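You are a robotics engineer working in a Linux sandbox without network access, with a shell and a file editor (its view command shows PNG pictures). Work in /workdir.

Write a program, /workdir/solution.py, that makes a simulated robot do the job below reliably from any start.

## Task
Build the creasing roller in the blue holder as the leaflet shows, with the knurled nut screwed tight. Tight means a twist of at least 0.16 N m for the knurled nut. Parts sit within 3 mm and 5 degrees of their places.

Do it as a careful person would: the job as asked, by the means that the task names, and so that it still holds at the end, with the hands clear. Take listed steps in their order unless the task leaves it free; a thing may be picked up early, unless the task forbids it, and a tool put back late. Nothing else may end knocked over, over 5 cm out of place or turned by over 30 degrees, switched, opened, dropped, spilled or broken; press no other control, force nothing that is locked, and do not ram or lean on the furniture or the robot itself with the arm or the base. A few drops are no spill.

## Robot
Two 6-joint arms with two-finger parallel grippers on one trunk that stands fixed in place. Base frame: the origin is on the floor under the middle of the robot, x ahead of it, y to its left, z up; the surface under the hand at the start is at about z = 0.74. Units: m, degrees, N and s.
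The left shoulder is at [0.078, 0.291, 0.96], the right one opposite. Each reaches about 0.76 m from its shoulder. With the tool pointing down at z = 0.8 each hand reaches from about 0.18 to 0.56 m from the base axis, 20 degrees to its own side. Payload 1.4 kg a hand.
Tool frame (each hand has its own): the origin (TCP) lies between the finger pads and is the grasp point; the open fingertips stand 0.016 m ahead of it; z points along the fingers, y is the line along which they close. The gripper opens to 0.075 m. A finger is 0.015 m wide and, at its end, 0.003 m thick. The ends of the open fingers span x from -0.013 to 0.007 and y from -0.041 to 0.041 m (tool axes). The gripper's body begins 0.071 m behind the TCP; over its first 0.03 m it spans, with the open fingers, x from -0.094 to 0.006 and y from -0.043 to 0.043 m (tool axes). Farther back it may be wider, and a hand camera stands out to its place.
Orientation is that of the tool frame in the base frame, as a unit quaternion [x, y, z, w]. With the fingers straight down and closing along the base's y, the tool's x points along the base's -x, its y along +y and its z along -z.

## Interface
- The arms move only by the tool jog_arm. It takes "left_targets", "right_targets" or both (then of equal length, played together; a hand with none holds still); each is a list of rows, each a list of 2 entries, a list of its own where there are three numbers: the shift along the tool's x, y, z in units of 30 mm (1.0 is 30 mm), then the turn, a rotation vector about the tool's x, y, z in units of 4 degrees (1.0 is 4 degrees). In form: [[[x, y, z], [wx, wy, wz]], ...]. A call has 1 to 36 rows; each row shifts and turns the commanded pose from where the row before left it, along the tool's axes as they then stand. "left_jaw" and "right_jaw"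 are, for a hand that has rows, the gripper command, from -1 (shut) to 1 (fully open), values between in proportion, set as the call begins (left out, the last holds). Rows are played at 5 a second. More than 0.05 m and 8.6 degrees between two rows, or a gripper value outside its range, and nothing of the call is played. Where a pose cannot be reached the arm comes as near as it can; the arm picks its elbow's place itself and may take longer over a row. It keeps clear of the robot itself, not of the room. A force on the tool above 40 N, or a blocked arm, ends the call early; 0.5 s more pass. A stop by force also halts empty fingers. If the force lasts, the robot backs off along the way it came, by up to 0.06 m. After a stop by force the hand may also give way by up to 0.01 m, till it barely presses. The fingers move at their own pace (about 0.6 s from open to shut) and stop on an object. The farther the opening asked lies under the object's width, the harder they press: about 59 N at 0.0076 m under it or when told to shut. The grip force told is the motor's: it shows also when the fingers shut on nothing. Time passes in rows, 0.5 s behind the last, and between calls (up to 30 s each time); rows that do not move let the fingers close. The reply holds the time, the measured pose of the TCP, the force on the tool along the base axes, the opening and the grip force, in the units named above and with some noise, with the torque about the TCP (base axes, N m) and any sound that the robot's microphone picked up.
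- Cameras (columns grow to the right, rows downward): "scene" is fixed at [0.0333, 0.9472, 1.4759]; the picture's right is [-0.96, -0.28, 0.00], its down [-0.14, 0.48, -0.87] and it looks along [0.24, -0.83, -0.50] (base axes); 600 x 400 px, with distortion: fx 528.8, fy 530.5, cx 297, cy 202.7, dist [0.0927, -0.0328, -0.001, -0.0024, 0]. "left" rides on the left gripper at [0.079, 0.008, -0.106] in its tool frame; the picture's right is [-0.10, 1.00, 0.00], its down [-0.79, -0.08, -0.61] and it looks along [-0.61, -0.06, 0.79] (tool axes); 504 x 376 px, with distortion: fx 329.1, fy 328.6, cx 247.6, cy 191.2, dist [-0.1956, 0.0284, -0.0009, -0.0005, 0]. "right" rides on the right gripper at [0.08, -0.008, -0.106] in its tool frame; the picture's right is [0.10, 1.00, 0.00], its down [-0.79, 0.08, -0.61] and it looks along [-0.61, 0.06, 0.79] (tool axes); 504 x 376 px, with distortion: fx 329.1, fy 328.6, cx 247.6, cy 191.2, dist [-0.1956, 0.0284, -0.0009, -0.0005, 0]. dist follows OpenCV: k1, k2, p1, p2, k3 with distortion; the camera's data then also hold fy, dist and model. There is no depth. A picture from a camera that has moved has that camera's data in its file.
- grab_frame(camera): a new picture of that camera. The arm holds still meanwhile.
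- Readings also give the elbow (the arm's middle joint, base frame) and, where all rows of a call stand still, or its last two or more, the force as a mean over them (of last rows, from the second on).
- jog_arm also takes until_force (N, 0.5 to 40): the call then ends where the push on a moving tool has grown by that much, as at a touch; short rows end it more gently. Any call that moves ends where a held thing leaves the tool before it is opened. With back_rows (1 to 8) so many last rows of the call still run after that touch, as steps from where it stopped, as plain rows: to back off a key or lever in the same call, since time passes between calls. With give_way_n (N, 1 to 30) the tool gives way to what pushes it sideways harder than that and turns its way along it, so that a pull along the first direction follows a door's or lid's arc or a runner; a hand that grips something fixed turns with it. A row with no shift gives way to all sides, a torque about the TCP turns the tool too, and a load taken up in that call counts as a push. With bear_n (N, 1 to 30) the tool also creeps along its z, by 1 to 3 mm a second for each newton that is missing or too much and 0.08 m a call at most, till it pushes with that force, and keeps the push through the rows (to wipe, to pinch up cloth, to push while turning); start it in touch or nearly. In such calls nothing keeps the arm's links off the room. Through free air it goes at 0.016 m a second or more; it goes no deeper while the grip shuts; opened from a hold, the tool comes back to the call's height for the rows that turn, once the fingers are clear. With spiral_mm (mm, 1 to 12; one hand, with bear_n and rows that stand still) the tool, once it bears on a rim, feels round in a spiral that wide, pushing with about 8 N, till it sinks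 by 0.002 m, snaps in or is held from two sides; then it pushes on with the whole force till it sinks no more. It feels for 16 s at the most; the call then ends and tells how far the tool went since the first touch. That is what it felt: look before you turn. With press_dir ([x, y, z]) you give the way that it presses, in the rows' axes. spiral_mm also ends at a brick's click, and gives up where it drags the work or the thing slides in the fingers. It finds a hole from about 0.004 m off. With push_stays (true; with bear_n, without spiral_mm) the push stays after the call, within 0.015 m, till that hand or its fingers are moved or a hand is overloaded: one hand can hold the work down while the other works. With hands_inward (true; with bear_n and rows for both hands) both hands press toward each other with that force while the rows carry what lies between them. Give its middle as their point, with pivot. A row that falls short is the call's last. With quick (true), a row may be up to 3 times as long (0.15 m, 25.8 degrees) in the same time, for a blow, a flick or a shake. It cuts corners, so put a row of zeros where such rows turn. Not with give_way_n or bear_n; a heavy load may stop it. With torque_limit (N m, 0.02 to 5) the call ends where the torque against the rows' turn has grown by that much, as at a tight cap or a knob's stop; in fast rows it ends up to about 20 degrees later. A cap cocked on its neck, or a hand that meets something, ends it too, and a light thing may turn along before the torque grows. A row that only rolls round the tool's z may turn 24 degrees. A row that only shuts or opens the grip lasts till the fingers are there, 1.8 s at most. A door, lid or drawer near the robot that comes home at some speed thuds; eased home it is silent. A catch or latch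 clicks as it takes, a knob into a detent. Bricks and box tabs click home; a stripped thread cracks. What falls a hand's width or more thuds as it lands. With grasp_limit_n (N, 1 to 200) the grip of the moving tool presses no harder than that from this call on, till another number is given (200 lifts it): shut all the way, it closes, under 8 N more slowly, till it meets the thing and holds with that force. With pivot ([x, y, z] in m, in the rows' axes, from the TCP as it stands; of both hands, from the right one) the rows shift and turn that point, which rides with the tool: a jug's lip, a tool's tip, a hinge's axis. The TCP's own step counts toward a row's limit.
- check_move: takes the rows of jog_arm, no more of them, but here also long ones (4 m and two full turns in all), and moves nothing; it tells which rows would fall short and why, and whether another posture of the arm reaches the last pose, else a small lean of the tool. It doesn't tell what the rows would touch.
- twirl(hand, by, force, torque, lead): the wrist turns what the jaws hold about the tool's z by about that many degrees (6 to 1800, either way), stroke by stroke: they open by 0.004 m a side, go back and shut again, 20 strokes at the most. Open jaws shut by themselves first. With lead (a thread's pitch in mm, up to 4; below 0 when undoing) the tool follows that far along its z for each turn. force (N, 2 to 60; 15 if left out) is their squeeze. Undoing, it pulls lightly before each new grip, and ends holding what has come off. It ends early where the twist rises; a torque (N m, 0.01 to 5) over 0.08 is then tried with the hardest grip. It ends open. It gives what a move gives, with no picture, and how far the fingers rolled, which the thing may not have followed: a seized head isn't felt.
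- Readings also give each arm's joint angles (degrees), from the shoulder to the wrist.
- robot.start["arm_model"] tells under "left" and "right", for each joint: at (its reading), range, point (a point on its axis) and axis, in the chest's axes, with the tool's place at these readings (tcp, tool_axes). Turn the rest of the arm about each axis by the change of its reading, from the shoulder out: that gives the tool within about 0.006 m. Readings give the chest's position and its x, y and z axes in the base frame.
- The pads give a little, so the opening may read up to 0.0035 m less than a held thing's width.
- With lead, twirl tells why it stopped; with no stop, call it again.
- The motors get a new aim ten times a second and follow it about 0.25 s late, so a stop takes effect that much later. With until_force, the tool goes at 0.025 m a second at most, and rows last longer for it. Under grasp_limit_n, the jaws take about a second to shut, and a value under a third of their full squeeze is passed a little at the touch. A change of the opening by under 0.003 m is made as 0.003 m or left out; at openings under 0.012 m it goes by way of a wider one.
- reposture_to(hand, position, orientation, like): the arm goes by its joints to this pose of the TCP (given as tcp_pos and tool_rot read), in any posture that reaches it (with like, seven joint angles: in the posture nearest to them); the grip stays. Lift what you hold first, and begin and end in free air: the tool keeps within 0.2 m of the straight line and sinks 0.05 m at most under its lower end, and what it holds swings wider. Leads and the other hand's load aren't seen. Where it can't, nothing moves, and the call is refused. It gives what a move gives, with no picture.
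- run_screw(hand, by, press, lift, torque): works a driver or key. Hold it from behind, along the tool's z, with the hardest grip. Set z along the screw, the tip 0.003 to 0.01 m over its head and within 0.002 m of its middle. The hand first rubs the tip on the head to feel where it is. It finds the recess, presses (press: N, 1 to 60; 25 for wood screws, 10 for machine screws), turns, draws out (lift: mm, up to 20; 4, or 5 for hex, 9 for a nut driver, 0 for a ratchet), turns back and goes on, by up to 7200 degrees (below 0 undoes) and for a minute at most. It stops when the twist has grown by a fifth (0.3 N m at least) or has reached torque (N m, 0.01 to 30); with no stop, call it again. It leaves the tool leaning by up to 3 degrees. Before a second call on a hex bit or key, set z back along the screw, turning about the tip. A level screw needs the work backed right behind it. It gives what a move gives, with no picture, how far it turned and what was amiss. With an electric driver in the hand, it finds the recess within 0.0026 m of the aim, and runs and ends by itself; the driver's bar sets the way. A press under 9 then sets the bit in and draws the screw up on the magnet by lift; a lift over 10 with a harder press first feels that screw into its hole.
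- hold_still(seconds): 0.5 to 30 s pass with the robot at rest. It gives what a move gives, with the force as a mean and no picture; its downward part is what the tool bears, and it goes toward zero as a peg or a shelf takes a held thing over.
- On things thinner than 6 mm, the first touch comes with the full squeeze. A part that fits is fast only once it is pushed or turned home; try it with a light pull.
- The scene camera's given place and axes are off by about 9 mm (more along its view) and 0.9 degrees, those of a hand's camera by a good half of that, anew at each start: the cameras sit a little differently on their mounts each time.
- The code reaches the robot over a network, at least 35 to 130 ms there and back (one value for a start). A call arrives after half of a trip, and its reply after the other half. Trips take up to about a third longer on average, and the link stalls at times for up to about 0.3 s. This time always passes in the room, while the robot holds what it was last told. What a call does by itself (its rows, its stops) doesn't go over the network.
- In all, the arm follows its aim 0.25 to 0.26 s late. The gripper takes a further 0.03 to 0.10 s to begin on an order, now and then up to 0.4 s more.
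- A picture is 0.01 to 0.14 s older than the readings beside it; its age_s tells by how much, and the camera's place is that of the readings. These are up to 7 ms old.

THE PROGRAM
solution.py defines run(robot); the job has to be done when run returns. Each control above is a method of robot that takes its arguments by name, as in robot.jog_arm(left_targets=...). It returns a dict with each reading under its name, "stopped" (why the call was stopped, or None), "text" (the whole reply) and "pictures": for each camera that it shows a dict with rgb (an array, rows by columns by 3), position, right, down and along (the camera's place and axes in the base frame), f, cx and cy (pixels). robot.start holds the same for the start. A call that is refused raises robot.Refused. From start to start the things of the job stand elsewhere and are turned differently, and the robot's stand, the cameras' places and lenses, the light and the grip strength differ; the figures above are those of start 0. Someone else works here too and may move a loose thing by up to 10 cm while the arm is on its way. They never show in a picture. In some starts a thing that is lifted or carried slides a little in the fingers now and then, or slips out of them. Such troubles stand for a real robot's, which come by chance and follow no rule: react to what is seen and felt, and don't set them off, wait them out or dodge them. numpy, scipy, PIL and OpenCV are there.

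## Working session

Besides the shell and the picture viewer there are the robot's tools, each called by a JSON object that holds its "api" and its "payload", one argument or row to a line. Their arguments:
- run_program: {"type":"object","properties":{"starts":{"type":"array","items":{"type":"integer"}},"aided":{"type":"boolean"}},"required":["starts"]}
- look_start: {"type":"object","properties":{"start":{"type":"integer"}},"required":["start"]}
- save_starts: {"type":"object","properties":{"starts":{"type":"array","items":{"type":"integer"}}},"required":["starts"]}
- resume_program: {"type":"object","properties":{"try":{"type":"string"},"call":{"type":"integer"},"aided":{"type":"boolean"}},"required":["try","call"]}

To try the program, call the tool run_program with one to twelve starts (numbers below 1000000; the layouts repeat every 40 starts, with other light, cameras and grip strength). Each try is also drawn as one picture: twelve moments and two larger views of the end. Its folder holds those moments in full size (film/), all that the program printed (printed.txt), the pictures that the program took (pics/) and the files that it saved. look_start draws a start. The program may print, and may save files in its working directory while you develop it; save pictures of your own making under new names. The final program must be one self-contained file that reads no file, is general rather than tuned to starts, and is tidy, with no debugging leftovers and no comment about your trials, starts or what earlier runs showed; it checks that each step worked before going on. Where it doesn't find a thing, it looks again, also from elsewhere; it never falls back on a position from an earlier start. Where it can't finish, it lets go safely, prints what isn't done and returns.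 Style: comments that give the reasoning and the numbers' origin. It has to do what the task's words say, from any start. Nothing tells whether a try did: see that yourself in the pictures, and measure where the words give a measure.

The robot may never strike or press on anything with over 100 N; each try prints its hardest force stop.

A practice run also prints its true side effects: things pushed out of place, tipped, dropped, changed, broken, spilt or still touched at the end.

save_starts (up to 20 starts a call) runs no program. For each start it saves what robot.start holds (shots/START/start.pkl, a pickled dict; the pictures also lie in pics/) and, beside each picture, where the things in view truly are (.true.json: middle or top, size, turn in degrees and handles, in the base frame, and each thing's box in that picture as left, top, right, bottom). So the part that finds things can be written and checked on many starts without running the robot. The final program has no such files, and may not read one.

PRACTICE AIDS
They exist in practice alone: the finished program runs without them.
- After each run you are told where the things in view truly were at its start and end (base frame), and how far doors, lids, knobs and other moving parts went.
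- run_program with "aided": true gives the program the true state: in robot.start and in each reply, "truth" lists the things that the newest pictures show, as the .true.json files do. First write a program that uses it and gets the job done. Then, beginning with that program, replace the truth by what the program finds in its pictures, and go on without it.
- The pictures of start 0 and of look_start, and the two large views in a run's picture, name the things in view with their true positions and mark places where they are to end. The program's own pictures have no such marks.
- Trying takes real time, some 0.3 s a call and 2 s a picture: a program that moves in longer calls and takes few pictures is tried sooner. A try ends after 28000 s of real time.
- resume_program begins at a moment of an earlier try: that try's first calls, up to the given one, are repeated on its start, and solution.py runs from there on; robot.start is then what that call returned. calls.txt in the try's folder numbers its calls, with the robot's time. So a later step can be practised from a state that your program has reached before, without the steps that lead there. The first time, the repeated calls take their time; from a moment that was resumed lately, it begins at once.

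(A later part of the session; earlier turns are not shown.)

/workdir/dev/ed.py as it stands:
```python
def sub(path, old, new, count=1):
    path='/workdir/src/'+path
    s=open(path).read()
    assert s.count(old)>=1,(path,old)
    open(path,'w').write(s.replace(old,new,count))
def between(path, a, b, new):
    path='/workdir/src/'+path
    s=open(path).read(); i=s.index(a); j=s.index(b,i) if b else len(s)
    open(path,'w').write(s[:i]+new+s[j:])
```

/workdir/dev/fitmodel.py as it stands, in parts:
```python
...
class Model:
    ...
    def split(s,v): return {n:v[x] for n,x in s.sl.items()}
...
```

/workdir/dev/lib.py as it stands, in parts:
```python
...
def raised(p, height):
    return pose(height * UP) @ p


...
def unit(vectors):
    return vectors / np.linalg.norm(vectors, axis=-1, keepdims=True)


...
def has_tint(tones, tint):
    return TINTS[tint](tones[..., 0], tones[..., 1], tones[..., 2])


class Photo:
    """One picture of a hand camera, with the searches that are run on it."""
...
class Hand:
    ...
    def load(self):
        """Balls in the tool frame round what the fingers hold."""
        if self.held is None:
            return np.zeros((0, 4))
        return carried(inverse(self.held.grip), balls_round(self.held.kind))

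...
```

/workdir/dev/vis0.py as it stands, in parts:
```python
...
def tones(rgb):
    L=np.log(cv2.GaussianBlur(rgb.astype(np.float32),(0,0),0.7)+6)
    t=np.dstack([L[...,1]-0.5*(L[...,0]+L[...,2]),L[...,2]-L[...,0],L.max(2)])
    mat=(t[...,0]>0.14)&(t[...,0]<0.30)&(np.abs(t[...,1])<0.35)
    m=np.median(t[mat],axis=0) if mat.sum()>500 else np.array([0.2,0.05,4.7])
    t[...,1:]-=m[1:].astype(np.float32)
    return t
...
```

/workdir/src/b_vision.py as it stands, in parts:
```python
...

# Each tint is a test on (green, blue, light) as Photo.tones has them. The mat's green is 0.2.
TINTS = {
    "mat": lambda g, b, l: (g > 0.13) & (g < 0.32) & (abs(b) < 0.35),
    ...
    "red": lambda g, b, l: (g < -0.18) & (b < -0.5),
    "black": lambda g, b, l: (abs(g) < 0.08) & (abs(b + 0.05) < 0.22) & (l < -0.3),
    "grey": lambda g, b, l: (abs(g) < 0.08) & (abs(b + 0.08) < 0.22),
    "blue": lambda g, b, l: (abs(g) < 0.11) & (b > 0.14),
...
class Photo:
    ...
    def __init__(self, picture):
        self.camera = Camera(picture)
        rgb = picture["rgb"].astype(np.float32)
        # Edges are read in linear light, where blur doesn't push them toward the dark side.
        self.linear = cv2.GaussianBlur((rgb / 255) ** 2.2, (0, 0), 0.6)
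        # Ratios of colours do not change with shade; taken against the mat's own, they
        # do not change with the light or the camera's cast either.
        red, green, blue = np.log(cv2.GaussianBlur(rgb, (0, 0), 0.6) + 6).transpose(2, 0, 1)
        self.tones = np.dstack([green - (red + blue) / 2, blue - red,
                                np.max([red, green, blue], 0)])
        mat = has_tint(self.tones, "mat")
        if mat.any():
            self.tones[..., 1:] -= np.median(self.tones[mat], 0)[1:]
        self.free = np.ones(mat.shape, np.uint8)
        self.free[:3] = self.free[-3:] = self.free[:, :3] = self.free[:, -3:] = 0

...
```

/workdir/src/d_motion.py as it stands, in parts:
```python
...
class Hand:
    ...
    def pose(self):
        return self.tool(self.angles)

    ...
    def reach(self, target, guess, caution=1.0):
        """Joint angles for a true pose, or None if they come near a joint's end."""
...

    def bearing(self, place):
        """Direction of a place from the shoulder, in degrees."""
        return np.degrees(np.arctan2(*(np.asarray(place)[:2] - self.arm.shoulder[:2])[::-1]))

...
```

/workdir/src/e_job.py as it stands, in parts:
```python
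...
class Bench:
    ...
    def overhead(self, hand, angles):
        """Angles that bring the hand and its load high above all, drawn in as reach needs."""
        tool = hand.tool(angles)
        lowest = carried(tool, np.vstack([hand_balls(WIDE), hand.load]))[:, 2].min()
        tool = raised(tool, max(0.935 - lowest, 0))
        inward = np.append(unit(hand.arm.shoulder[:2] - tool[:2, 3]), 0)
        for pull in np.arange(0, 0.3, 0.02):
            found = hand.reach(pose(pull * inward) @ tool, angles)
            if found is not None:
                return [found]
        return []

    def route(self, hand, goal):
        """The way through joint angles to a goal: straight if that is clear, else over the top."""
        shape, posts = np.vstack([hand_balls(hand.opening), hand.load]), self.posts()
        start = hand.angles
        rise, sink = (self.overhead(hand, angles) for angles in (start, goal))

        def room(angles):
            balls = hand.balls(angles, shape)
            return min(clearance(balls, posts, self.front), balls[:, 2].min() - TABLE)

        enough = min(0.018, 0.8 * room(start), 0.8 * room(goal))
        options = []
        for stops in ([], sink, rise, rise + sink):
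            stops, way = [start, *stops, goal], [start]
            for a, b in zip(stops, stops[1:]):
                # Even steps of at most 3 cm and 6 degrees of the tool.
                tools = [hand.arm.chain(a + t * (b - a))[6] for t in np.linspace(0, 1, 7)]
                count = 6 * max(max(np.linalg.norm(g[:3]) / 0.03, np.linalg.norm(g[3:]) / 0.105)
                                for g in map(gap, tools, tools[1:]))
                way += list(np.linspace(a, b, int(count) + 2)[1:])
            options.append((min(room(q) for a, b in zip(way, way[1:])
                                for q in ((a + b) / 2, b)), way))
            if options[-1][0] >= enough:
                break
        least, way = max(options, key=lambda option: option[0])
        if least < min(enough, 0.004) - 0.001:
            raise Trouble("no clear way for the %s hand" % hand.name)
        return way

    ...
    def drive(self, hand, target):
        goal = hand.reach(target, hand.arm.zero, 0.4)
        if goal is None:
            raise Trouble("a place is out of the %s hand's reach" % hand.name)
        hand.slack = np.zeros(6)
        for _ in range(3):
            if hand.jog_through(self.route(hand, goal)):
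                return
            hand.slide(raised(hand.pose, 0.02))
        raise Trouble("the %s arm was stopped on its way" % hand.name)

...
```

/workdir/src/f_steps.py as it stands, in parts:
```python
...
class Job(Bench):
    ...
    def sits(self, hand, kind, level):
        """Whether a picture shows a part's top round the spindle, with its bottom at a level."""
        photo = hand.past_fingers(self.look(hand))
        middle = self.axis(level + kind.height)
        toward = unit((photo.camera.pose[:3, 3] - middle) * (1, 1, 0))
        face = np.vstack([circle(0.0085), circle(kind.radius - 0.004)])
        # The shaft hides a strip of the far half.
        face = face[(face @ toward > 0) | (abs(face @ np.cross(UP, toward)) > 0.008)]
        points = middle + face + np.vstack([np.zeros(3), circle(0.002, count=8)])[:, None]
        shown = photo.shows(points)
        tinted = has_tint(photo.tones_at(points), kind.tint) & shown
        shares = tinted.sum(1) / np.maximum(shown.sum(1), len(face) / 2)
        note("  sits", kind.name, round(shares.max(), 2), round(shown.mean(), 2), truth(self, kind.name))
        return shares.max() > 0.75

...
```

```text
truly, parts that move: gusset envelope right flap turns from 90 (shut) to 0 (open) degrees: -0 at the start, -0 to -0 on the way, -0 at the end; gusset envelope right gusset turns from 90 (shut) to 0 (open) degrees: -0 at the start, -0 to -0 on the way, -0 at the end; gusset envelope bottom gusset turns from 90 (shut) to 0 (open) degrees: 0 at the start, 0 to 0 on the way, 0 at the end; gusset envelope bottom flap turns from 90 (shut) to 0 (open) degrees: 0 at the start, 0 to 0 on the way, 0 at the end; gusset envelope top gusset turns from 90 (shut) to 0 (open) degrees: 0 at the start, 0 to 0 on the way, 0 at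 the end; gusset envelope top flap turns from 90 (shut) to 0 (open) degrees: 0 at the start, 0 to 0 on the way, 0 at the end; gusset envelope tab turns from 90 (shut) to 0 (open) degrees: 0 at the start, 0 to 0 on the way, 0 at the end; gusset envelope left gusset turns from 90 (shut) to 0 (open) degrees: -0 at the start, -0 to -0 on the way, -0 at the end
The creasing roller is built and its nut is tight.

start 244: the program ran to its end; ended at 811 s after 481 calls; force stops 0; side effects: none; picture: runs/034_start244/film.png
truly, at the start (base frame, m): steel spindle middle [0.401, 0.296, 0.824], turned -124.0 degrees; feed wheel middle [0.406, 0.202, 0.749], turned -165.0 degrees; short spacer middle [0.494, -0.12, 0.748], turned -178.0 degrees; creasing wheel middle [0.41, -0.223, 0.747], turned -147.0 degrees; long spacer middle [0.506, 0.065, 0.756], turned -69.0 degrees; creasing wheel middle [0.589, 0.117, 0.747], turned -80.0 degrees; steel collar middle [0.545, -0.035, 0.746], turned 174.0 degrees; knurled nut middle [0.3, 0.133, 0.747], turned -86.0 degrees; spindle block middle [0.401, 0.296, 0.755], turned -124.0 degrees; gusset envelope right flap middle [0.399, 0.481, 0.741], turned to -0.0 degrees (shut 90.0, open 0.0); gusset envelope right gusset middle [0.399, 0.51, 0.741], turned to -0.0 degrees (shut 90.0, open 0.0)
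truly, at the end (base frame, m): steel spindle middle [0.437, 0.1, 0.828], turned 177.0 degrees; feed wheel middle [0.437, 0.1, 0.789], turned -120.0 degrees; short spacer middle [0.437, 0.1, 0.806], turned -156.0 degrees; creasing wheel middle [0.437, 0.1, 0.867], turned -120.0 degrees; long spacer middle [0.437, 0.1, 0.844], turned -103.0 degrees; creasing wheel middle [0.437, 0.1, 0.821], turned -98.0 degrees; steel collar middle [0.437, 0.1, 0.88], turned -172.0 degrees; knurled nut middle [0.437, 0.1, 0.894], turned -80.0 degrees; spindle block middle [0.398, 0.296, 0.755], turned -124.0 degrees; gusset envelope right flap middle [0.399, 0.481, 0.741], turned to -0.0 degrees (shut 90.0, open 0.0); gusset envelope right gusset middle [0.399, 0.51, 0.741], turned to -0.0 degrees (shut 90.0, open 0.0); gusset envelope bottom flap middle [0.283, 0.6, 0.741], turned to 0.0 degrees (shut 90.0, open 0.0); gusset envelope bottom gusset middle [0.331, 0.6, 0.741], turned to 0.0 degrees (shut 90.0, open 0.0); gusset envelope middle [0.399, 0.6, 0.741], turned -90.0 degrees; gusset envelope top gusset middle [0.469, 0.6, 0.741], turned to 0.0 degrees (shut 90.0, open 0.0); gusset envelope top flap middle [0.505, 0.6, 0.741], turned to 0.0 degrees (shut 90.0, open 0.0)
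truly, parts that move: gusset envelope right flap turns from 90 (shut) to 0 (open) degrees: -0 at the start, -0 to -0 on the way, -0 at the end; gusset envelope right gusset turns from 90 (shut) to 0 (open) degrees: -0 at the start, -0 to -0 on the way, -0 at the end; gusset envelope top gusset turns from 90 (shut) to 0 (open) degrees: 0 at the start, 0 to 0 on the way, 0 at the end; gusset envelope top flap turns from 90 (shut) to 0 (open) degrees: 0 at the start, 0 to 0 on the way, 0 at the end; gusset envelope tab turns from 90 (shut) to 0 (open) degrees: 0 at the start, 0 to 0 on the way, 0 at the end; gusset envelope bottom flap turns from 90 (shut) to 0 (open) degrees: 0 at the start, 0 to 0 on the way, 0 at the end; gusset envelope bottom gusset turns from 90 (shut) to 0 (open) degrees: 0 at the start, 0 to 0 on the way, 0 at the end
Trying again: the knurled nut slipped out of the fingers.
The creasing roller is built and its nut is tight.

start 245: the program ran to its end; ended at 813 s after 471 calls; force stops 0; side effects: none; picture: runs/034_start245/film.png
truly, at the start (base frame, m): steel spindle middle [0.446, 0.118, 0.824], turned -102.0 degrees; feed wheel middle [0.306, 0.103, 0.749], turned 17.0 degrees; short spacer middle [0.249, -0.113, 0.748], turned 116.0 degrees; creasing wheel middle [0.423, -0.178, 0.747], turned 145.0 degrees; long spacer middle [0.435, -0.073, 0.756], turned 11.0 degrees; creasing wheel middle [0.243, 0.018, 0.747], turned 16.0 degrees; steel collar middle [0.448, 0.041, 0.746], turned -17.0 degrees; knurled nut middle [0.493, -0.203, 0.747], turned -92.0 degrees; spindle block middle [0.446, 0.118, 0.755], turned -102.0 degrees; gusset envelope right flap middle [0.349, 0.381, 0.741], turned to -0.0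 degrees (shut 90.0, open 0.0); gusset envelope right gusset middle [0.349, 0.41, 0.741], turned to -0.0 degrees (shut 90.0, open 0.0); leaflet middle [0.688, -0.008, 0.873], turned -85.0 degrees
truly, at the end (base frame, m): steel spindle middle [0.387, 0.0, 0.828], turned -93.0 degrees; feed wheel middle [0.387, 0.0, 0.789], turned 9.0 degrees; short spacer middle [0.387, 0.0, 0.806], turned 150.0 degrees; creasing wheel middle [0.387, 0.0, 0.821], turned 165.0 degrees; long spacer middle [0.387, 0.0, 0.844], turned 16.0 degrees; creasing wheel middle [0.387, 0.0, 0.867], turned 42.0 degrees; steel collar middle [0.387, 0.0, 0.88], turned -49.0 degrees; knurled nut middle [0.387, 0.0, 0.894], turned -65.0 degrees; gusset envelope right flap middle [0.349, 0.381, 0.741], turned to -0.0 degrees (shut 90.0, open 0.0); gusset envelope right gusset middle [0.349, 0.41, 0.741], turned to -0.0 degrees (shut 90.0, open 0.0); gusset envelope bottom flap middle [0.233, 0.5, 0.741], turned to 0.0 degrees (shut 90.0, open 0.0); gusset envelope bottom gusset middle [0.281, 0.5, 0.741], turned to 0.0 degrees (shut 90.0, open 0.0); gusset envelope middle [0.349, 0.5, 0.741], turned -90.0 degrees; gusset envelope top gusset middle [0.419, 0.5, 0.741], turned to 0.0 degrees (shut 90.0, open 0.0); gusset envelope left gusset middle [0.349, 0.59, 0.741], turned to -0.0 degrees (shut 90.0, open 0.0); gusset envelope top flap middle [0.454, 0.5, 0.741], turned to 0.0 degrees (shut 90.0, open 0.0)
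truly, parts that move: gusset envelope right flap turns from 90 (shut) to 0 (open) degrees: -0 at the start, -0 to -0 on the way, -0 at the end; gusset envelope right gusset turns from 90 (shut) to 0 (open) degrees: -0 at the start, -0 to -0 on the way, -0 at the end; gusset envelope bottom gusset turns from 90 (shut) to 0 (open) degrees: 0 at the start, 0 to 0 on the way, 0 at the end; gusset envelope bottom flap turns from 90 (shut) to 0 (open) degrees: 0 at the start, 0 to 0 on the way, 0 at the end; gusset envelope top gusset turns from 90 (shut) to 0 (open) degrees: 0 at the start, 0 to 0 on the way, 0 at the end; gusset envelope top flap turns from 90 (shut) to 0 (open) degrees: 0 at the start, 0 to 0 on the way, 0 at the end; gusset envelope tab turns from 90 (shut) to 0 (open) degrees: 0 at the start, 0 to 0 on the way, 0 at the end; gusset envelope left gusset turns from 90 (shut) to 0 (open) degrees: -0 at the start, -0 to -0 on the way, -0 at the end
The creasing roller is built and its nut is tight.

start 246: the program ran to its end; ended at 759 s after 438 calls; force stops 0; side effects: none; picture: runs/034_start246/film.png
truly, at the start (base frame, m): steel spindle middle [0.454, 0.207, 0.824], turned -108.0 degrees; feed wheel middle [0.379, 0.008, 0.749], turned 178.0 degrees; short spacer middle [0.458, -0.188, 0.748], turned 121.0 degrees; creasing wheel middle [0.448, -0.058, 0.747], turned 104.0 degrees; long spacer middle [0.597, -0.033, 0.756], turned -31.0 degrees; creasing wheel middle [0.552, 0.109, 0.747], turned 153.0 degrees; steel collar middle [0.301, 0.032, 0.746], turned 161.0 degrees; knurled nut middle [0.365, 0.276, 0.747], turned 169.0 degrees; spindle block middle [0.454, 0.207, 0.755], turned -108.0 degrees; gusset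 envelope right flap middle [0.399, 0.431, 0.741], turned to -0.0 degrees (shut 90.0, open 0.0); gusset envelope right gusset middle [0.399, 0.46, 0.741], turned to -0.0 degrees (shut 90.0, open 0.0)
truly, at the end (base frame, m): steel spindle middle [0.437, 0.05, 0.828], turned -93.0 degrees; feed wheel middle [0.437, 0.05, 0.789], turned 172.0 degrees; short spacer middle [0.437, 0.05, 0.806], turned 142.0 degrees; creasing wheel middle [0.437, 0.05, 0.821], turned 107.0 degrees; long spacer middle [0.437, 0.05, 0.844], turned -19.0 degrees; creasing wheel middle [0.437, 0.05, 0.867], turned 138.0 degrees; steel collar middle [0.437, 0.05, 0.88], turned 176.0 degrees; knurled nut middle [0.437, 0.05, 0.894], turned 136.0 degrees; gusset envelope right flap middle [0.399, 0.431, 0.741], turned to -0.0 degrees (shut 90.0, open 0.0); gusset envelope right gusset middle [0.399, 0.46, 0.741], turned to -0.0 degrees (shut 90.0, open 0.0); gusset envelope bottom flap middle [0.283, 0.55, 0.741], turned to 0.0 degrees (shut 90.0, open 0.0); gusset envelope bottom gusset middle [0.331, 0.55, 0.741], turned to 0.0 degrees (shut 90.0, open 0.0); gusset envelope middle [0.399, 0.55, 0.741], turned -90.0 degrees; spindle block middle [0.449, 0.209, 0.755], turned -109.0 degrees; gusset envelope top gusset middle [0.469, 0.55, 0.741], turned to 0.0 degrees (shut 90.0, open 0.0); gusset envelope left gusset middle [0.399, 0.64, 0.741], turned to -0.0 degrees (shut 90.0, open 0.0)
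truly, parts that move: gusset envelope right flap turns from 90 (shut) to 0 (open) degrees: -0 at the start, -0 to -0 on the way, -0 at the end; gusset envelope right gusset turns from 90 (shut) to 0 (open) degrees: -0 at the start, -0 to -0 on the way, -0 at the end; gusset envelope bottom flap turns from 90 (shut) to 0 (open) degrees: 0 at the start, 0 to 0 on the way, 0 at the end; gusset envelope bottom gusset turns from 90 (shut) to 0 (open) degrees: 0 at the start, 0 to 0 on the way, 0 at the end; gusset envelope top gusset turns from 90 (shut) to 0 (open) degrees: 0 at the start, 0 to 0 on the way, 0 at the end; gusset envelope top flap turns from 90 (shut) to 0 (open) degrees: 0 at the start, 0 to 0 on the way, 0 at the end; gusset envelope tab turns from 90 (shut) to 0 (open) degrees: 0 at the start, 0 to 0 on the way, 0 at the end; gusset envelope left gusset turns from 90 (shut) to 0 (open) degrees: -0 at the start, -0 to -0 on the way, -0 at the end
The creasing roller is built and its nut is tight.

start 260: the program ran to its end; ended at 816 s after 480 calls; force stops 0; side effects: none; picture: runs/034_start260/film.png
truly, at the start (base frame, m): steel spindle middle [0.554, 0.139, 0.824], turned -128.0 degrees; feed wheel middle [0.593, -0.013, 0.749], turned -32.0 degrees; short spacer middle [0.486, -0.24, 0.748], turned 53.0 degrees; creasing wheel middle [0.411, -0.111, 0.747], turned -89.0 degrees; long spacer middle [0.326, 0.117, 0.756], turned 139.0 degrees; creasing wheel middle [0.588, -0.117, 0.747], turned -144.0 degrees; steel collar middle [0.462, -0.358, 0.746], turned 175.0 degrees; knurled nut middle [0.453, 0.097, 0.747], turned 166.0 degrees; spindle block middle [0.554, 0.139, 0.755], turned -128.0 degrees;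 gusset envelope right flap middle [0.449, 0.331, 0.741], turned to -0.0 degrees (shut 90.0, open 0.0); gusset envelope right gusset middle [0.449, 0.36, 0.741], turned to -0.0 degrees (shut 90.0, open 0.0); gusset envelope bottom flap middle [0.333, 0.45, 0.741], turned to 0.0 degrees (shut 90.0, open 0.0); gusset envelope bottom gusset middle [0.381, 0.45, 0.741], turned to 0.0 degrees (shut 90.0, open 0.0); gusset envelope middle [0.449, 0.45, 0.741], turned -90.0 degrees
truly, at the end (base frame, m): steel spindle middle [0.487, -0.05, 0.828], turned 177.0 degrees; feed wheel middle [0.487, -0.05, 0.789], turned -46.0 degrees; short spacer middle [0.487, -0.05, 0.806], turned 68.0 degrees; creasing wheel middle [0.487, -0.05, 0.867], turned -89.0 degrees; long spacer middle [0.487, -0.05, 0.844], turned 110.0 degrees; creasing wheel middle [0.487, -0.05, 0.821], turned -133.0 degrees; steel collar middle [0.487, -0.05, 0.88], turned -154.0 degrees; knurled nut middle [0.487, -0.05, 0.894], turned 148.0 degrees; gusset envelope bottom flap middle [0.333, 0.45, 0.741], turned to 0.0 degrees (shut 90.0, open 0.0); gusset envelope bottom gusset middle [0.381, 0.45, 0.741], turned to 0.0 degrees (shut 90.0, open 0.0); gusset envelope right gusset middle [0.449, 0.36, 0.741], turned to -0.0 degrees (shut 90.0, open 0.0); gusset envelope right flap middle [0.449, 0.331, 0.741], turned to -0.0 degrees (shut 90.0, open 0.0); gusset envelope middle [0.449, 0.45, 0.741], turned -90.0 degrees; gusset envelope left gusset middle [0.449, 0.54, 0.741], turned to -0.0 degrees (shut 90.0, open 0.0); gusset envelope left flap middle [0.449, 0.569, 0.741], turned to -0.0 degrees (shut 90.0, open 0.0); gusset envelope top gusset middle [0.519, 0.45, 0.741], turned to 0.0 degrees (shut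 90.0, open 0.0)
truly, parts that move: gusset envelope right flap turns from 90 (shut) to 0 (open) degrees: -0 at the start, -0 to -0 on the way, -0 at the end; gusset envelope right gusset turns from 90 (shut) to 0 (open) degrees: -0 at the start, -0 to -0 on the way, -0 at the end; gusset envelope bottom flap turns from 90 (shut) to 0 (open) degrees: 0 at the start, 0 to 0 on the way, 0 at the end; gusset envelope bottom gusset turns from 90 (shut) to 0 (open) degrees: 0 at the start, 0 to 0 on the way, 0 at the end; gusset envelope top gusset turns from 90 (shut) to 0 (open) degrees: 0 at the start, 0 to 0 on the way, 0 at the end; gusset envelope top flap turns from 90 (shut) to 0 (open) degrees: 0 at the start, 0 to 0 on the way, 0 at the end; gusset envelope tab turns from 90 (shut) to 0 (open) degrees: 0 at the start, 0 to 0 on the way, 0 at the end; gusset envelope left gusset turns from 90 (shut) to 0 (open) degrees: -0 at the start, -0 to -0 on the way, -0 at the end
The creasing roller is built and its nut is tight.

start 256: the program ran to its end; ended at 881 s after 513 calls; force stops 0; side effects: none; picture: runs/034_start256/film.png
truly, at the start (base frame, m): steel spindle middle [0.314, 0.202, 0.824], turned -118.0 degrees; feed wheel middle [0.348, -0.07, 0.749], turned -37.0 degrees; short spacer middle [0.343, -0.231, 0.748], turned -124.0 degrees; creasing wheel middle [0.305, 0.385, 0.747], turned 146.0 degrees; long spacer middle [0.314, 0.016, 0.756], turned -129.0 degrees; creasing wheel middle [0.562, 0.265, 0.747], turned 44.0 degrees; steel collar middle [0.444, -0.007, 0.746], turned 33.0 degrees; knurled nut middle [0.564, -0.035, 0.747], turned 148.0 degrees; spindle block middle [0.314, 0.202, 0.755], turned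 -118.0 degrees
truly, at the end (base frame, m): steel spindle middle [0.387, 0.1, 0.828], turned -93.0 degrees; feed wheel middle [0.387, 0.101, 0.789], turned -24.0 degrees; creasing wheel middle [0.387, 0.1, 0.867], turned 72.0 degrees; long spacer middle [0.387, 0.1, 0.844], turned -115.0 degrees; creasing wheel middle [0.387, 0.1, 0.821], turned 11.0 degrees; steel collar middle [0.387, 0.1, 0.88], turned 14.0 degrees; knurled nut middle [0.387, 0.1, 0.894], turned 170.0 degrees; gusset envelope right flap middle [0.349, 0.481, 0.741], turned to -0.0 degrees (shut 90.0, open 0.0); gusset envelope right gusset middle [0.349, 0.51, 0.741], turned to -0.0 degrees (shut 90.0, open 0.0); spindle block middle [0.312, 0.202, 0.755], turned -118.0 degrees; gusset envelope middle [0.349, 0.6, 0.741], turned -90.0 degrees; gusset envelope top gusset middle [0.419, 0.6, 0.741], turned to 0.0 degrees (shut 90.0, open 0.0); gusset envelope top flap middle [0.454, 0.6, 0.741], turned to 0.0 degrees (shut 90.0, open 0.0); gusset envelope tab middle [0.492, 0.6, 0.741], turned to 0.0 degrees (shut 90.0, open 0.0)
truly, parts that move: gusset envelope right flap turns from 90 (shut) to 0 (open) degrees: -0 at the start, -0 to -0 on the way, -0 at the end; gusset envelope right gusset turns from 90 (shut) to 0 (open) degrees: -0 at the start, -0 to -0 on the way, -0 at the end; gusset envelope top gusset turns from 90 (shut) to 0 (open) degrees: 0 at the start, 0 to 0 on the way, 0 at the end; gusset envelope top flap turns from 90 (shut) to 0 (open) degrees: 0 at the start, 0 to 0 on the way, 0 at the end; gusset envelope tab turns from 90 (shut) to 0 (open) degrees: 0 at the start, 0 to 0 on the way, 0 at the end; gusset envelope left gusset turns from 90 (shut) to 0 (open) degrees: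 -0 at the start, -0 to -0 on the way, -0 at the end; gusset envelope left flap turns from 90 (shut) to 0 (open) degrees: -0 at the start, -0 to -0 on the way, -0 at the end; gusset envelope bottom flap turns from 90 (shut) to 0 (open) degrees: 0 at the start, 0 to 0 on the way, 0 at the end
Trying again: the creasing wheel slipped out of the fingers.
Trying again: the steel collar slipped out of the fingers.
Trying again: the knurled nut slipped out of the fingers.
The creasing roller is built and its nut is tight.
```

```bash
cd /workdir; tail -n 32 runs/034_start241/notes.txt | cut -c1-190; echo; tail -n 5 runs/034_start242/notes.txt | cut -c1-200; grep -H "^[0-9]* strokes" runs/03[234]*/notes.txt | awk '{printf "%s %s %s %.0f; ", substr($1,15,3),$3,$4,$5-$6}'
```

```text
278   second sight creasing wheel False 0.8875 [ 0.08 -1.39 -0.    0.   -0.01]
280   second sight creasing wheel False 0.9125 [ 0.19  0.08 -0.    0.01  0.01]
284   grasp 0.0456
296   hunting creasing wheel left
300 creasing wheel left 1.02 20 None
303   second sight creasing wheel True 0.5 [-2.29  1.   -0.    0.   -0.  ]
303   not there creasing wheel [0.31 0.   0.  ]
303   hunting creasing wheel left
306   hunting creasing wheel right
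310   hunting creasing wheel right
313   hunting creasing wheel left
317 creasing wheel left 1.02 20 None
326   grasp 0.0458
327   held [ 0.49 -0.07 -0.24 -0.   -0.  ] 0.9625 at [323.29  75.53 739.78] [([0.487, -0.001, 0.821], 0, -61.0), ([0.322, 0.073, 0.747], 0, -117.0)]
328   stopped: stopped in row 6 (left hand): the held thing left the tool; the commanded pose is now the measured one
328 the creasing wheel slipped out of the fingers
330   hunting creasing wheel right
334   hunting creasing wheel left
338   hunting creasing wheel left
341   hunting creasing wheel left
344 creasing wheel right 1.0 20 None
354   grasp 0.0463
355   held [ 0.12 -0.34 -0.   -0.   -0.01] 0.9625 at [316.24  79.05 740.57] [([0.487, -0.001, 0.821], 0, -61.0), ([0.317, 0.078, 0.747], 0, -115.0)]
359   held [ 0.02 -0.01  0.   -0.    0.01] 0.9375 at [461.85  35.84 928.69] [([0.487, -0.001, 0.821], 0, -61.0), ([0.462, 0.035, 0.936], 0, -136.0)]
359   tip True [ 0.52 -0.13  0.45] [486.25   0.91 904.4 ] [([0.487, 0.0, 0.828], 0, -90.0)]
363   held [-0.01 -0.    0.   -0.    0.01] 0.95 at [486.59  -0.63 910.29] [([0.487, -0.001, 0.821], 0, -61.0), ([0.487, -0.001, 0.917], 0, -136.0)]
366   aimed [ 0.15 -0.39  1.72]
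376   down [-3.52 -0.82] 0.0434
379   sits creasing wheel 0.68 1.0 [([0.487, -0.001, 0.821], 0, -61.0), ([0.487, 0.0, 0.867], 0, -136.0)]
381   sits creasing wheel 0.62 1.0 [([0.487, -0.001, 0.821], 0, -61.0), ([0.487, 0.0, 0.867], 0, -136.0)]
383   sits creasing wheel 0.64 1.0 [([0.487, -0.001, 0.821], 0, -61.0), ([0.487, 0.0, 0.867], 0, -136.0)]
385   sits creasing wheel 0.0 1.0 [([0.487, -0.001, 0.821], 0, -61.0), ([0.487, 0.0, 0.867], 0, -136.0)]

328   aimed [-0.1   0.49  2.9 ]
333   down [0.17 0.17] 0.0088
336   sits knurled nut 1.0 1.0 [([0.487, 0.1, 0.903], 0, -160.0)]
336 checkpoint 8 None
336 strokes left 10 52.33015930673018 -103.66984069326982
214 left 10 180; 215 left 25 156; 216 left 10 180; 218 left 10 180; 219 left 10 180; 220 right 25 156; 221 right 10 180; 222 left 10 180; 223 right 30 144; 224 left 10 180; 225 left 15 168; 226 left 10 180; 227 left 10 180; 228 right 20 144; 229 left 10 180; 230 left 10 180; 231 right 15 156; 232 left 10 180; 233 left 10 180; 234 left 15 168; 235 right 10 180; 236 right 10 180; 257 left 25 144; 237 right 10 180; 238 left 25 144; 239 left 15 168; 240 left 10 180; 242 left 10 156; 243 right 10 180; 244 left 10 180; 245 left 10 180; 246 left 10 180; 256 left 10 180; 260 right 15 138; 
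```

```bash
cd /workdir; cat dev/pics.py | head -30; python dev/pics.py 034_start241:379 034_start241:381 034_start241:383 034_start241:385 cols=2
```

```text
"""pics.py RUN:CALL ... -> /workdir/v/a.png ; optional crop=x0,y0,x1,y1 zoom=n cols=n"""
import sys,pickle,numpy as np,cv2
opts=dict(a.split('=') for a in sys.argv[1:] if '=' in a); cache={}; tiles=[]; run=None
for a in sys.argv[1:]:
    if '=' in a: continue
    if ':' in a: run,a=a.split(':')
    if run not in cache: cache[run]=pickle.load(open(f'/workdir/runs/{run}/log.pkl','rb'))
    i=int(a)
    while cache[run][i][0]!='grab_frame': i-=1
    im=np.ascontiguousarray(list(cache[run][i][2]['pictures'].values())[0]['rgb'][...,::-1])
    if 'crop' in opts: x0,y0,x1,y1=map(int,opts['crop'].split(',')); im=im[y0:y1,x0:x1]
    z=float(opts.get('zoom',1)); im=cv2.resize(im,None,fx=z,fy=z,interpolation=cv2.INTER_CUBIC)
    cv2.putText(im,f'{run} {i}',(4,14),0,0.5,(0,255,255),1); tiles.append(im)
c=int(opts.get('cols',3)); c=min(c,len(tiles))
while len(tiles)%c: tiles.append(np.zeros_like(tiles[0]))
cv2.imwrite(opts.get('out','/workdir/v/a.png'),np.vstack([np.hstack(tiles[i:i+c]) for i in range(0,len(tiles),c)]))
```

View /workdir/v/a.png

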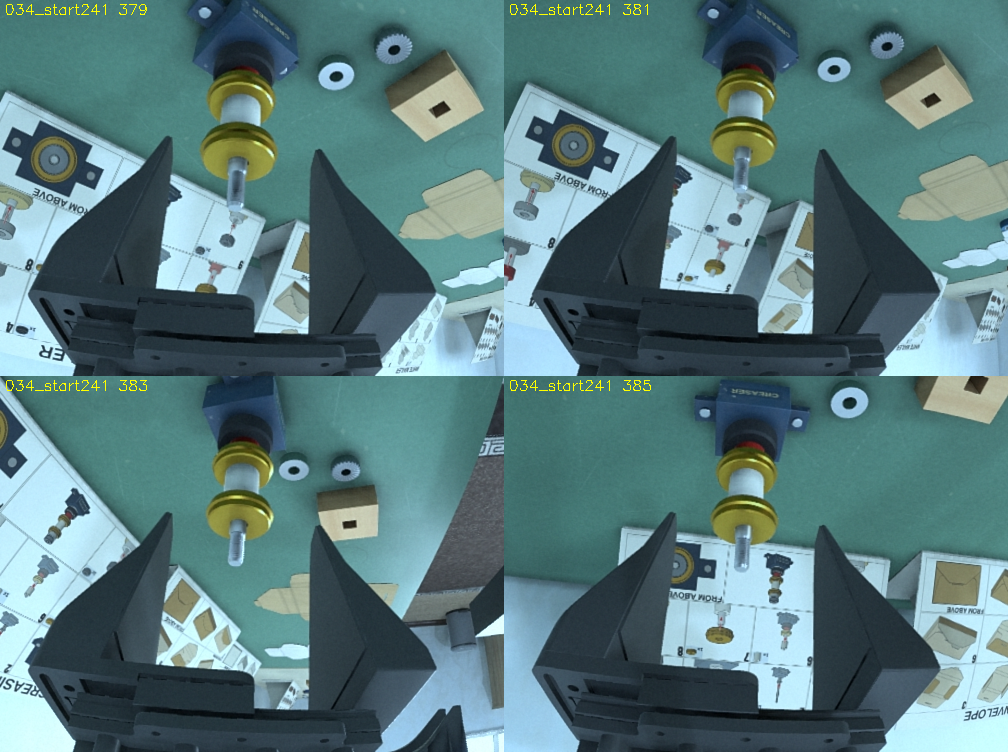

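```bash
cd /tmp; cat > /tmp/t11.py <<'E'
import sys,pickle,glob; sys.path.insert(0,'/workdir/dev')
from lib import *
np.set_printoptions(precision=2,suppress=True,linewidth=170)
L=pickle.load(open('/workdir/runs/034_start241/log.pkl','rb'))
def raw(p):
    rgb=p['rgb'].astype(np.float32)
    r,g,b=np.log(cv2.GaussianBlur(rgb,(0,0),0.6)+6).transpose(2,0,1)
    return np.dstack([g-(r+b)/2,b-r,np.max([r,g,b],0)])
for i,(u,v),(mu,mv) in ((379,(215,160),(100,50)),(383,(220,143),(100,50)),(385,(220,150),(100,50))):
    p=list(L[i][2]['pictures'].values())[0]; t=raw(p); ph=Photo(p)
    m=has_tint(t,'mat')
    print(i,'mat share',m.mean(),'median',np.median(t[m],0),'raw mat',t[mv,mu],'gold raw',t[v,u],'gold',ph.tones[v,u],p['rgb'][v,u])
# raw mat tones over all runs, both cameras
R=[]
for f in sorted(glob.glob('/workdir/runs/03[1-4]*/log.pkl')):
    L=pickle.load(open(f,'rb'))
    for n in('left','right'):
        t=raw(L[0][2]['pictures'][n]); m=(t[...,0]>0.13)&(t[...,0]<0.32)&(abs(t[...,1])<0.8)
        R.append((*np.median(t[m],0),int(f.split('start')[1][:3])))
R=np.array(R); print(np.percentile(R[:,:3],[0,5,25,50,75,95,100],axis=0)); print(R[np.argsort(R[:,1])][[0,1,2,-3,-2,-1]])
E
python /tmp/t11.py
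```

```text
379 mat share 0.016865079365079364 median [ 0.16 -0.01  4.9 ] raw mat [0.27 0.49 4.91] gold raw [ 0.41 -0.75  5.04] gold [ 0.41 -0.74  0.14] [143 147  64]
383 mat share 0.012184439378588315 median [0.16 0.01 4.94] raw mat [0.27 0.49 4.94] gold raw [ 0.39 -0.75  5.03] gold [ 0.39 -0.76  0.09] [145 147  66]
385 mat share 0.014664598108747045 median [ 0.14 -0.22  4.89] raw mat [0.26 0.48 4.86] gold raw [ 0.4  -0.74  4.98] gold [ 0.4  -0.52  0.09] [135 139  61]
[[ 0.18 -0.04  4.63]
 [ 0.19 -0.01  4.67]
 [ 0.21  0.05  4.8 ]
 [ 0.22  0.1   4.91]
 [ 0.23  0.15  4.99]
 [ 0.24  0.22  5.09]
 [ 0.26  0.5   5.24]]
[[  0.21  -0.04   4.88 234.  ]
 [  0.23  -0.04   4.9  209.  ]
 [  0.22  -0.03   4.95 219.  ]
 [  0.22   0.23   4.91 210.  ]
 [  0.22   0.24   4.92 204.  ]
 [  0.26   0.5    4.73 241.  ]]
```

{"api": "save_starts", "payload": {
  "starts": [1000,1001,1002,1003,1004,1005,1006,1007,1008,1009,1010,1011,1012,1013,1014,1015,1016,1017,1018,1019]
}}

```text
shots/1000: start.pkl, pics/000_scene.true.json, pics/000_right.true.json, pics/000_left.true.json
shots/1001: start.pkl, pics/000_scene.true.json, pics/000_right.true.json, pics/000_left.true.json
shots/1002: start.pkl, pics/000_scene.true.json, pics/000_right.true.json, pics/000_left.true.json
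shots/1003: start.pkl, pics/000_scene.true.json, pics/000_right.true.json, pics/000_left.true.json
shots/1004: start.pkl, pics/000_scene.true.json, pics/000_right.true.json, pics/000_left.true.json
shots/1005: start.pkl, pics/000_scene.true.json, pics/000_right.true.json, pics/000_left.true.json
shots/1006: start.pkl, pics/000_scene.true.json, pics/000_right.true.json, pics/000_left.true.json
shots/1007: start.pkl, pics/000_scene.true.json, pics/000_right.true.json, pics/000_left.true.json
shots/1008: start.pkl, pics/000_scene.true.json, pics/000_right.true.json, pics/000_left.true.json
shots/1009: start.pkl, pics/000_scene.true.json, pics/000_right.true.json, pics/000_left.true.json
shots/1010: start.pkl, pics/000_scene.true.json, pics/000_right.true.json, pics/000_left.true.json
shots/1011: start.pkl, pics/000_scene.true.json, pics/000_right.true.json, pics/000_left.true.json
shots/1012: start.pkl, pics/000_scene.true.json, pics/000_right.true.json, pics/000_left.true.json
shots/1013: start.pkl, pics/000_scene.true.json, pics/000_right.true.json, pics/000_left.true.json
shots/1014: start.pkl, pics/000_scene.true.json, pics/000_right.true.json, pics/000_left.true.json
shots/1015: start.pkl, pics/000_scene.true.json, pics/000_right.true.json, pics/000_left.true.json
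shots/1016: start.pkl, pics/000_scene.true.json, pics/000_right.true.json, pics/000_left.true.json
shots/1017: start.pkl, pics/000_scene.true.json, pics/000_right.true.json, pics/000_left.true.json
shots/1018: start.pkl, pics/000_scene.true.json, pics/000_right.true.json, pics/000_left.true.json
shots/1019: start.pkl, pics/000_scene.true.json, pics/000_right.true.json, pics/000_left.true.json
```

```bash
cd /workdir; ls shots | tr '\n' ' '
```

```text
0 1 10 1000 1001 1002 1003 1004 1005 1006 1007 1008 1009 1010 1011 1012 1013 1014 1015 1016 1017 1018 1019 11 12 13 14 15 16 17 18 19 2 20 21 22 23 24 25 26 27 28 29 3 30 31 32 33 34 35 36 37 38 39 4 5 6 7 8 9 
```

```bash
cd /tmp; cat > /tmp/t12.py <<'E'
import sys,pickle,glob,os; sys.path.insert(0,'/workdir/dev')
from lib import *
np.set_printoptions(precision=2,suppress=True,linewidth=170)
def raw(p):
    rgb=p['rgb'].astype(np.float32)
    r,g,b=np.log(cv2.GaussianBlur(rgb,(0,0),0.6)+6).transpose(2,0,1)
    return np.dstack([g-(r+b)/2,b-r,np.max([r,g,b],0)])
S={}
if os.path.exists('/tmp/starts.pkl'): S=pickle.load(open('/tmp/starts.pkl','rb'))
for f in glob.glob('/workdir/shots/*/start.pkl'):
    k=int(f.split('/')[-2])
    if k not in S: S[k]=pickle.load(open(f,'rb'))['pictures']
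for f in sorted(glob.glob('/workdir/runs/03*/log.pkl')):
    k=int(f.split('start')[1].split('/')[0])
    if k not in S: S[k]=pickle.load(open(f,'rb'))[0][2]['pictures']
pickle.dump(S,open('/tmp/starts.pkl','wb'))
R=[]
for k,P in S.items():
    for n in('left','right'):
        t=raw(P[n]); m=(t[...,0]>0.12)&(t[...,0]<0.34)&(abs(t[...,1])<0.8)
        fing=np.median(t[335:365,120:380].reshape(-1,3),0)
        sharp=np.median(abs(cv2.Laplacian(P[n]['rgb'][...,1].astype(np.float32),-1))[m])
        R.append((*np.median(t[m],0),*fing,sharp,m.mean(),k+0.5*(n=='right')))
R=np.array(R); print(len(R)); print(np.percentile(R[:,:8],[0,1,5,25,50,75,95,99,100],axis=0))
for c in (0,1,2,6): print(c); print(R[np.argsort(R[:,c])][[0,1,2,-3,-2,-1]])
print(np.corrcoef(R[:,:6].T))
E
python /tmp/t12.py
```

```text
216
[[ 0.18 -0.04  4.53 -0.02 -0.16  3.78  2.    0.4 ]
 [ 0.19 -0.03  4.63 -0.01 -0.15  3.84  2.    0.41]
 [ 0.19 -0.    4.7  -0.01 -0.11  3.91  2.    0.47]
 [ 0.21  0.06  4.81  0.01 -0.03  4.09  2.    0.53]
 [ 0.22  0.12  4.91  0.02  0.02  4.28  3.    0.57]
 [ 0.23  0.17  4.99  0.03  0.06  4.43  4.    0.6 ]
 [ 0.24  0.23  5.09  0.04  0.12  4.6   5.    0.63]
 [ 0.25  0.26  5.17  0.05  0.2   5.16  5.    0.66]
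 [ 0.26  0.5   5.25  0.06  0.39  5.3   6.    0.66]]
0
[[   0.18    0.04    4.68   -0.02   -0.1     4.32    4.      0.55  205.  ]
 [   0.19    0.09    5.01   -0.      0.05    4.16    4.      0.6   256.5 ]
 [   0.19    0.23    4.89   -0.      0.18    4.02    4.      0.52 1011.  ]
 [   0.25    0.18    4.92    0.04    0.07    4.36    4.      0.58  236.5 ]
 [   0.25    0.01    4.96    0.04   -0.11    4.46    3.      0.63  209.5 ]
 [   0.26    0.5     4.73    0.06    0.39    4.27    3.      0.5   241.5 ]]
1
[[  0.23  -0.04   4.99   0.03  -0.15   4.27   5.     0.56   7.  ]
 [  0.21  -0.04   4.88   0.01  -0.16   4.08   4.     0.59 234.5 ]
 [  0.23  -0.04   4.9    0.03  -0.15   4.49   2.     0.57 209.  ]
 [  0.2    0.27   4.99   0.01   0.16   4.61   5.     0.65  20.5 ]
 [  0.24   0.27   4.84   0.04   0.22   4.07   2.     0.53  33.  ]
 [  0.26   0.5    4.73   0.06   0.39   4.27   3.     0.5  241.5 ]]
2
[[  0.2    0.11   4.53   0.02   0.07   4.23   3.     0.58  14.5 ]
 [  0.21   0.19   4.55  -0.     0.1    4.14   4.     0.55  39.5 ]
 [  0.21  -0.01   4.63   0.01  -0.14   4.12   3.     0.54 213.5 ]
 [  0.22   0.04   5.17   0.02  -0.06   4.63   3.     0.56 208.5 ]
 [  0.22   0.05   5.19   0.01  -0.06   4.67   2.     0.6    6.  ]
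 [  0.22   0.06   5.25   0.02  -0.04   4.33   4.     0.57 242.  ]]
6
[[   0.23    0.12    4.96    0.01   -0.      4.02    2.      0.51    3.5 ]
 [   0.2     0.15    5.01   -0.      0.03    4.44    2.      0.6  1009.5 ]
 [   0.22    0.12    5.01    0.02    0.05    4.42    2.      0.6    23.  ]
 [   0.22    0.13    4.95    0.01    0.02    4.47    5.      0.57  241.  ]
 [   0.21    0.06    4.98    0.01   -0.02    4.22    5.      0.61  246.5 ]
 [   0.22    0.14    4.92    0.03   -0.01    4.07    6.      0.57  202.  ]]
[[ 1.   -0.02 -0.06  0.86 -0.12  0.07]
 [-0.02  1.    0.03 -0.09  0.91  0.09]
 [-0.06  0.03  1.   -0.02  0.    0.4 ]
 [ 0.86 -0.09 -0.02  1.   -0.15  0.02]
 [-0.12  0.91  0.   -0.15  1.   -0.09]
 [ 0.07  0.09  0.4   0.02 -0.09  1.  ]]
```

```bash
cd /workdir; cat > /tmp/e3.py <<'E'
import sys; sys.path.insert(0,'/workdir/dev')
from ed import *
between('b_vision.py','        mat = has_tint(self.tones, "mat")\n','        self.free = np.ones','''        # Whatever the cast, most of what is greenish is mat.
        mat = (abs(self.tones[..., 0] - MAT_GREEN) < 0.1) & (abs(self.tones[..., 1]) < 0.8)
        if mat.any():
            self.tones -= np.median(self.tones[mat], 0) - (MAT_GREEN, 0, 0)
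''')
sub('b_vision.py','''# Each tint is a test on (green, blue, light) as Photo.tones has them. The mat's green is 0.2.
''','''# Each tint is a test on (green, blue, light) as Photo.tones has them: the mat is (0.22, 0, 0).
MAT_GREEN = 0.22
''')
sub('b_vision.py','"black": lambda g, b, l: (abs(g) < 0.08)','"black": lambda g, b, l: (abs(g - 0.01) < 0.08)')
sub('b_vision.py','"grey": lambda g, b, l: (abs(g) < 0.08)','"grey": lambda g, b, l: (abs(g - 0.01) < 0.08)')
sub('d_motion.py','''    def bearing(self, place):''','''    def reach_toward(self, target, guess, caution, most):
        """The same, with the pose drawn in toward the shoulder as reach needs, by most at most."""
        inward = np.append(unit(self.arm.shoulder[:2] - target[:2, 3]), 0)
        for pull in np.arange(0, most + 0.01, 0.02):
            angles = self.reach(pose(pull * inward) @ target, guess, caution)
            if angles is not None:
                return angles
        return None

    def bearing(self, place):''')
between('e_job.py','        tool = raised(tool, max(0.935','    def route(','''        found = hand.reach_toward(raised(tool, max(0.935 - lowest, 0)), angles, 1.0, 0.28)
        return [] if found is None else [found]

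''')
sub('e_job.py','"""Angles that bring the hand and its load high above all, drawn in as reach needs."""','"""A stop that has the hand and its load 3 cm over the spindle\'s tip, if there is one."""')
sub('e_job.py','goal = hand.reach(target, hand.arm.zero, 0.4)','goal = hand.reach_toward(target, hand.arm.zero, 0.4, 0.06)')
sub('f_steps.py','return shares.max() > 0.75','return shares.max() > 0.6')
E
python /tmp/e3.py && bash dev/build.sh; cat > /tmp/t13.py <<'E'
import re,glob,pickle,numpy as np,sys
from scipy.spatial.transform import Rotation as Ro
np.set_printoptions(precision=2,suppress=True,linewidth=170)
rows={}
for d in sorted(glob.glob('/workdir/runs/034*')):
    L=pickle.load(open(d+'/log.pkl','rb')); tip=None; last=None
    for l in open(d+'/notes.txt'):
        m=re.match(r'\d+ ([a-z ]+) (left|right) \S+ (-?\d+)',l)
        if m: kind,hand,tilt=m.group(1),m.group(2),int(m.group(3)); tip=None
        m=re.match(r'(\d+)\s+tip True \[([^\]]*)\] \[([^\]]*)\]',l)
        if m: tip=np.array(m.group(2).split(),float)+np.array(m.group(3).split(),float); ax=np.array(m.group(3).split(),float); first=last
        m=re.match(r'(\d+)\s+held \[([^\]]*)\] \S+ at \[([^\]]*)\] (.*)',l)
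        if m:
            est=np.array(m.group(3).split(),float); T=[np.array(t[0])*1e3 for t in eval(m.group(4))]
            if not T: continue
            tr=max(T,key=lambda t:t[2]); last=(est-tr)[:2]
            if tip is not None:
                sp=[t for t in L[int(m.group(1))][2]['truth'] if t['name']=='steel spindle']
                if not sp: continue
                sp=np.array(sp[0]['centre'])*1e3
                R=Ro.from_quat(L[int(m.group(1))-1][2][hand+'_tool_rot']).as_matrix(); y=R[:2,1]/np.linalg.norm(R[:2,1]); x=np.array([y[1],-y[0]])
                e=-(last-(tip-sp)[:2]); e0=-(last-(ax-sp)[:2])
                rows.setdefault(kind,[]).append((e@x,e@y,e0@x,e0@y,(tip-ax)[:2]@x,tilt)); 
for k,v in rows.items(): v=np.array(v); print(k,len(v),v.mean(0),v.std(0))
print(np.array(rows['knurled nut']))
E
python /tmp/t13.py; grep -c "on the tip" runs/034*/notes.txt | tr '\n' ' '
```

```text
feed wheel 12 [-0.14 -0.13 -0.29  0.06  0.15 17.08] [0.6  0.37 0.53 0.4  0.28 7.49]
short spacer 12 [ 0.32 -0.13  0.17  0.18  0.15 17.92] [0.64 0.43 0.6  0.42 0.2  6.28]
creasing wheel 24 [ 0.4  -0.19  0.18  0.19  0.22 16.04] [0.65 0.49 0.36 0.34 0.47 6.45]
long spacer 12 [ 0.19 -0.25 -0.06  0.32  0.25 15.83] [0.34 0.53 0.35 1.09 0.32 6.4 ]
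steel collar 11 [ 0.23 -0.02  0.05  0.52  0.18 15.91] [0.56 0.79 0.36 1.14 0.25 7.33]
knurled nut 16 [ 0.73  0.07  0.35  0.81  0.38 16.56] [0.75 0.62 0.52 1.4  0.42 6.55]
[[ 0.5  -0.49  0.46 -0.03  0.03 10.  ]
 [ 0.31 -0.52  0.3  -0.03  0.01 20.  ]
 [ 0.74 -0.43  0.73  0.06  0.01 20.  ]
 [ 0.72 -0.03  0.72  0.46  0.01 20.  ]
 [-0.12  0.11 -0.25  0.51  0.12 30.  ]
 [ 0.04  0.3  -0.16  0.07  0.2  15.  ]
 [ 0.95 -1.15  0.97 -0.31 -0.02 20.  ]
 [ 0.03  0.26 -0.26  0.67  0.29 10.  ]
 [-0.37  0.42 -0.87  0.01  0.5  10.  ]
 [ 1.68  1.64  0.49  4.45  1.19 10.  ]
 [ 2.25  0.25  1.06  3.06  1.19 10.  ]
 [ 2.3   0.4   1.12  3.22  1.18 10.  ]
 [ 0.9  -0.21  0.37 -0.29  0.53 10.  ]
 [ 0.81  0.82  0.57  1.03  0.23 25.  ]
 [ 0.55 -0.42  0.31 -0.21  0.23 25.  ]
 [ 0.43  0.23  0.1   0.32  0.33 20.  ]]
runs/034_start237/notes.txt:0 runs/034_start238/notes.txt:2 runs/034_start239/notes.txt:0 runs/034_start240/notes.txt:0 runs/034_start241/notes.txt:0 runs/034_start242/notes.txt:0 runs/034_start243/notes.txt:0 runs/034_start244/notes.txt:0 runs/034_start245/notes.txt:2 runs/034_start246/notes.txt:0 runs/034_start256/notes.txt:1 runs/034_start260/notes.txt:0 
```

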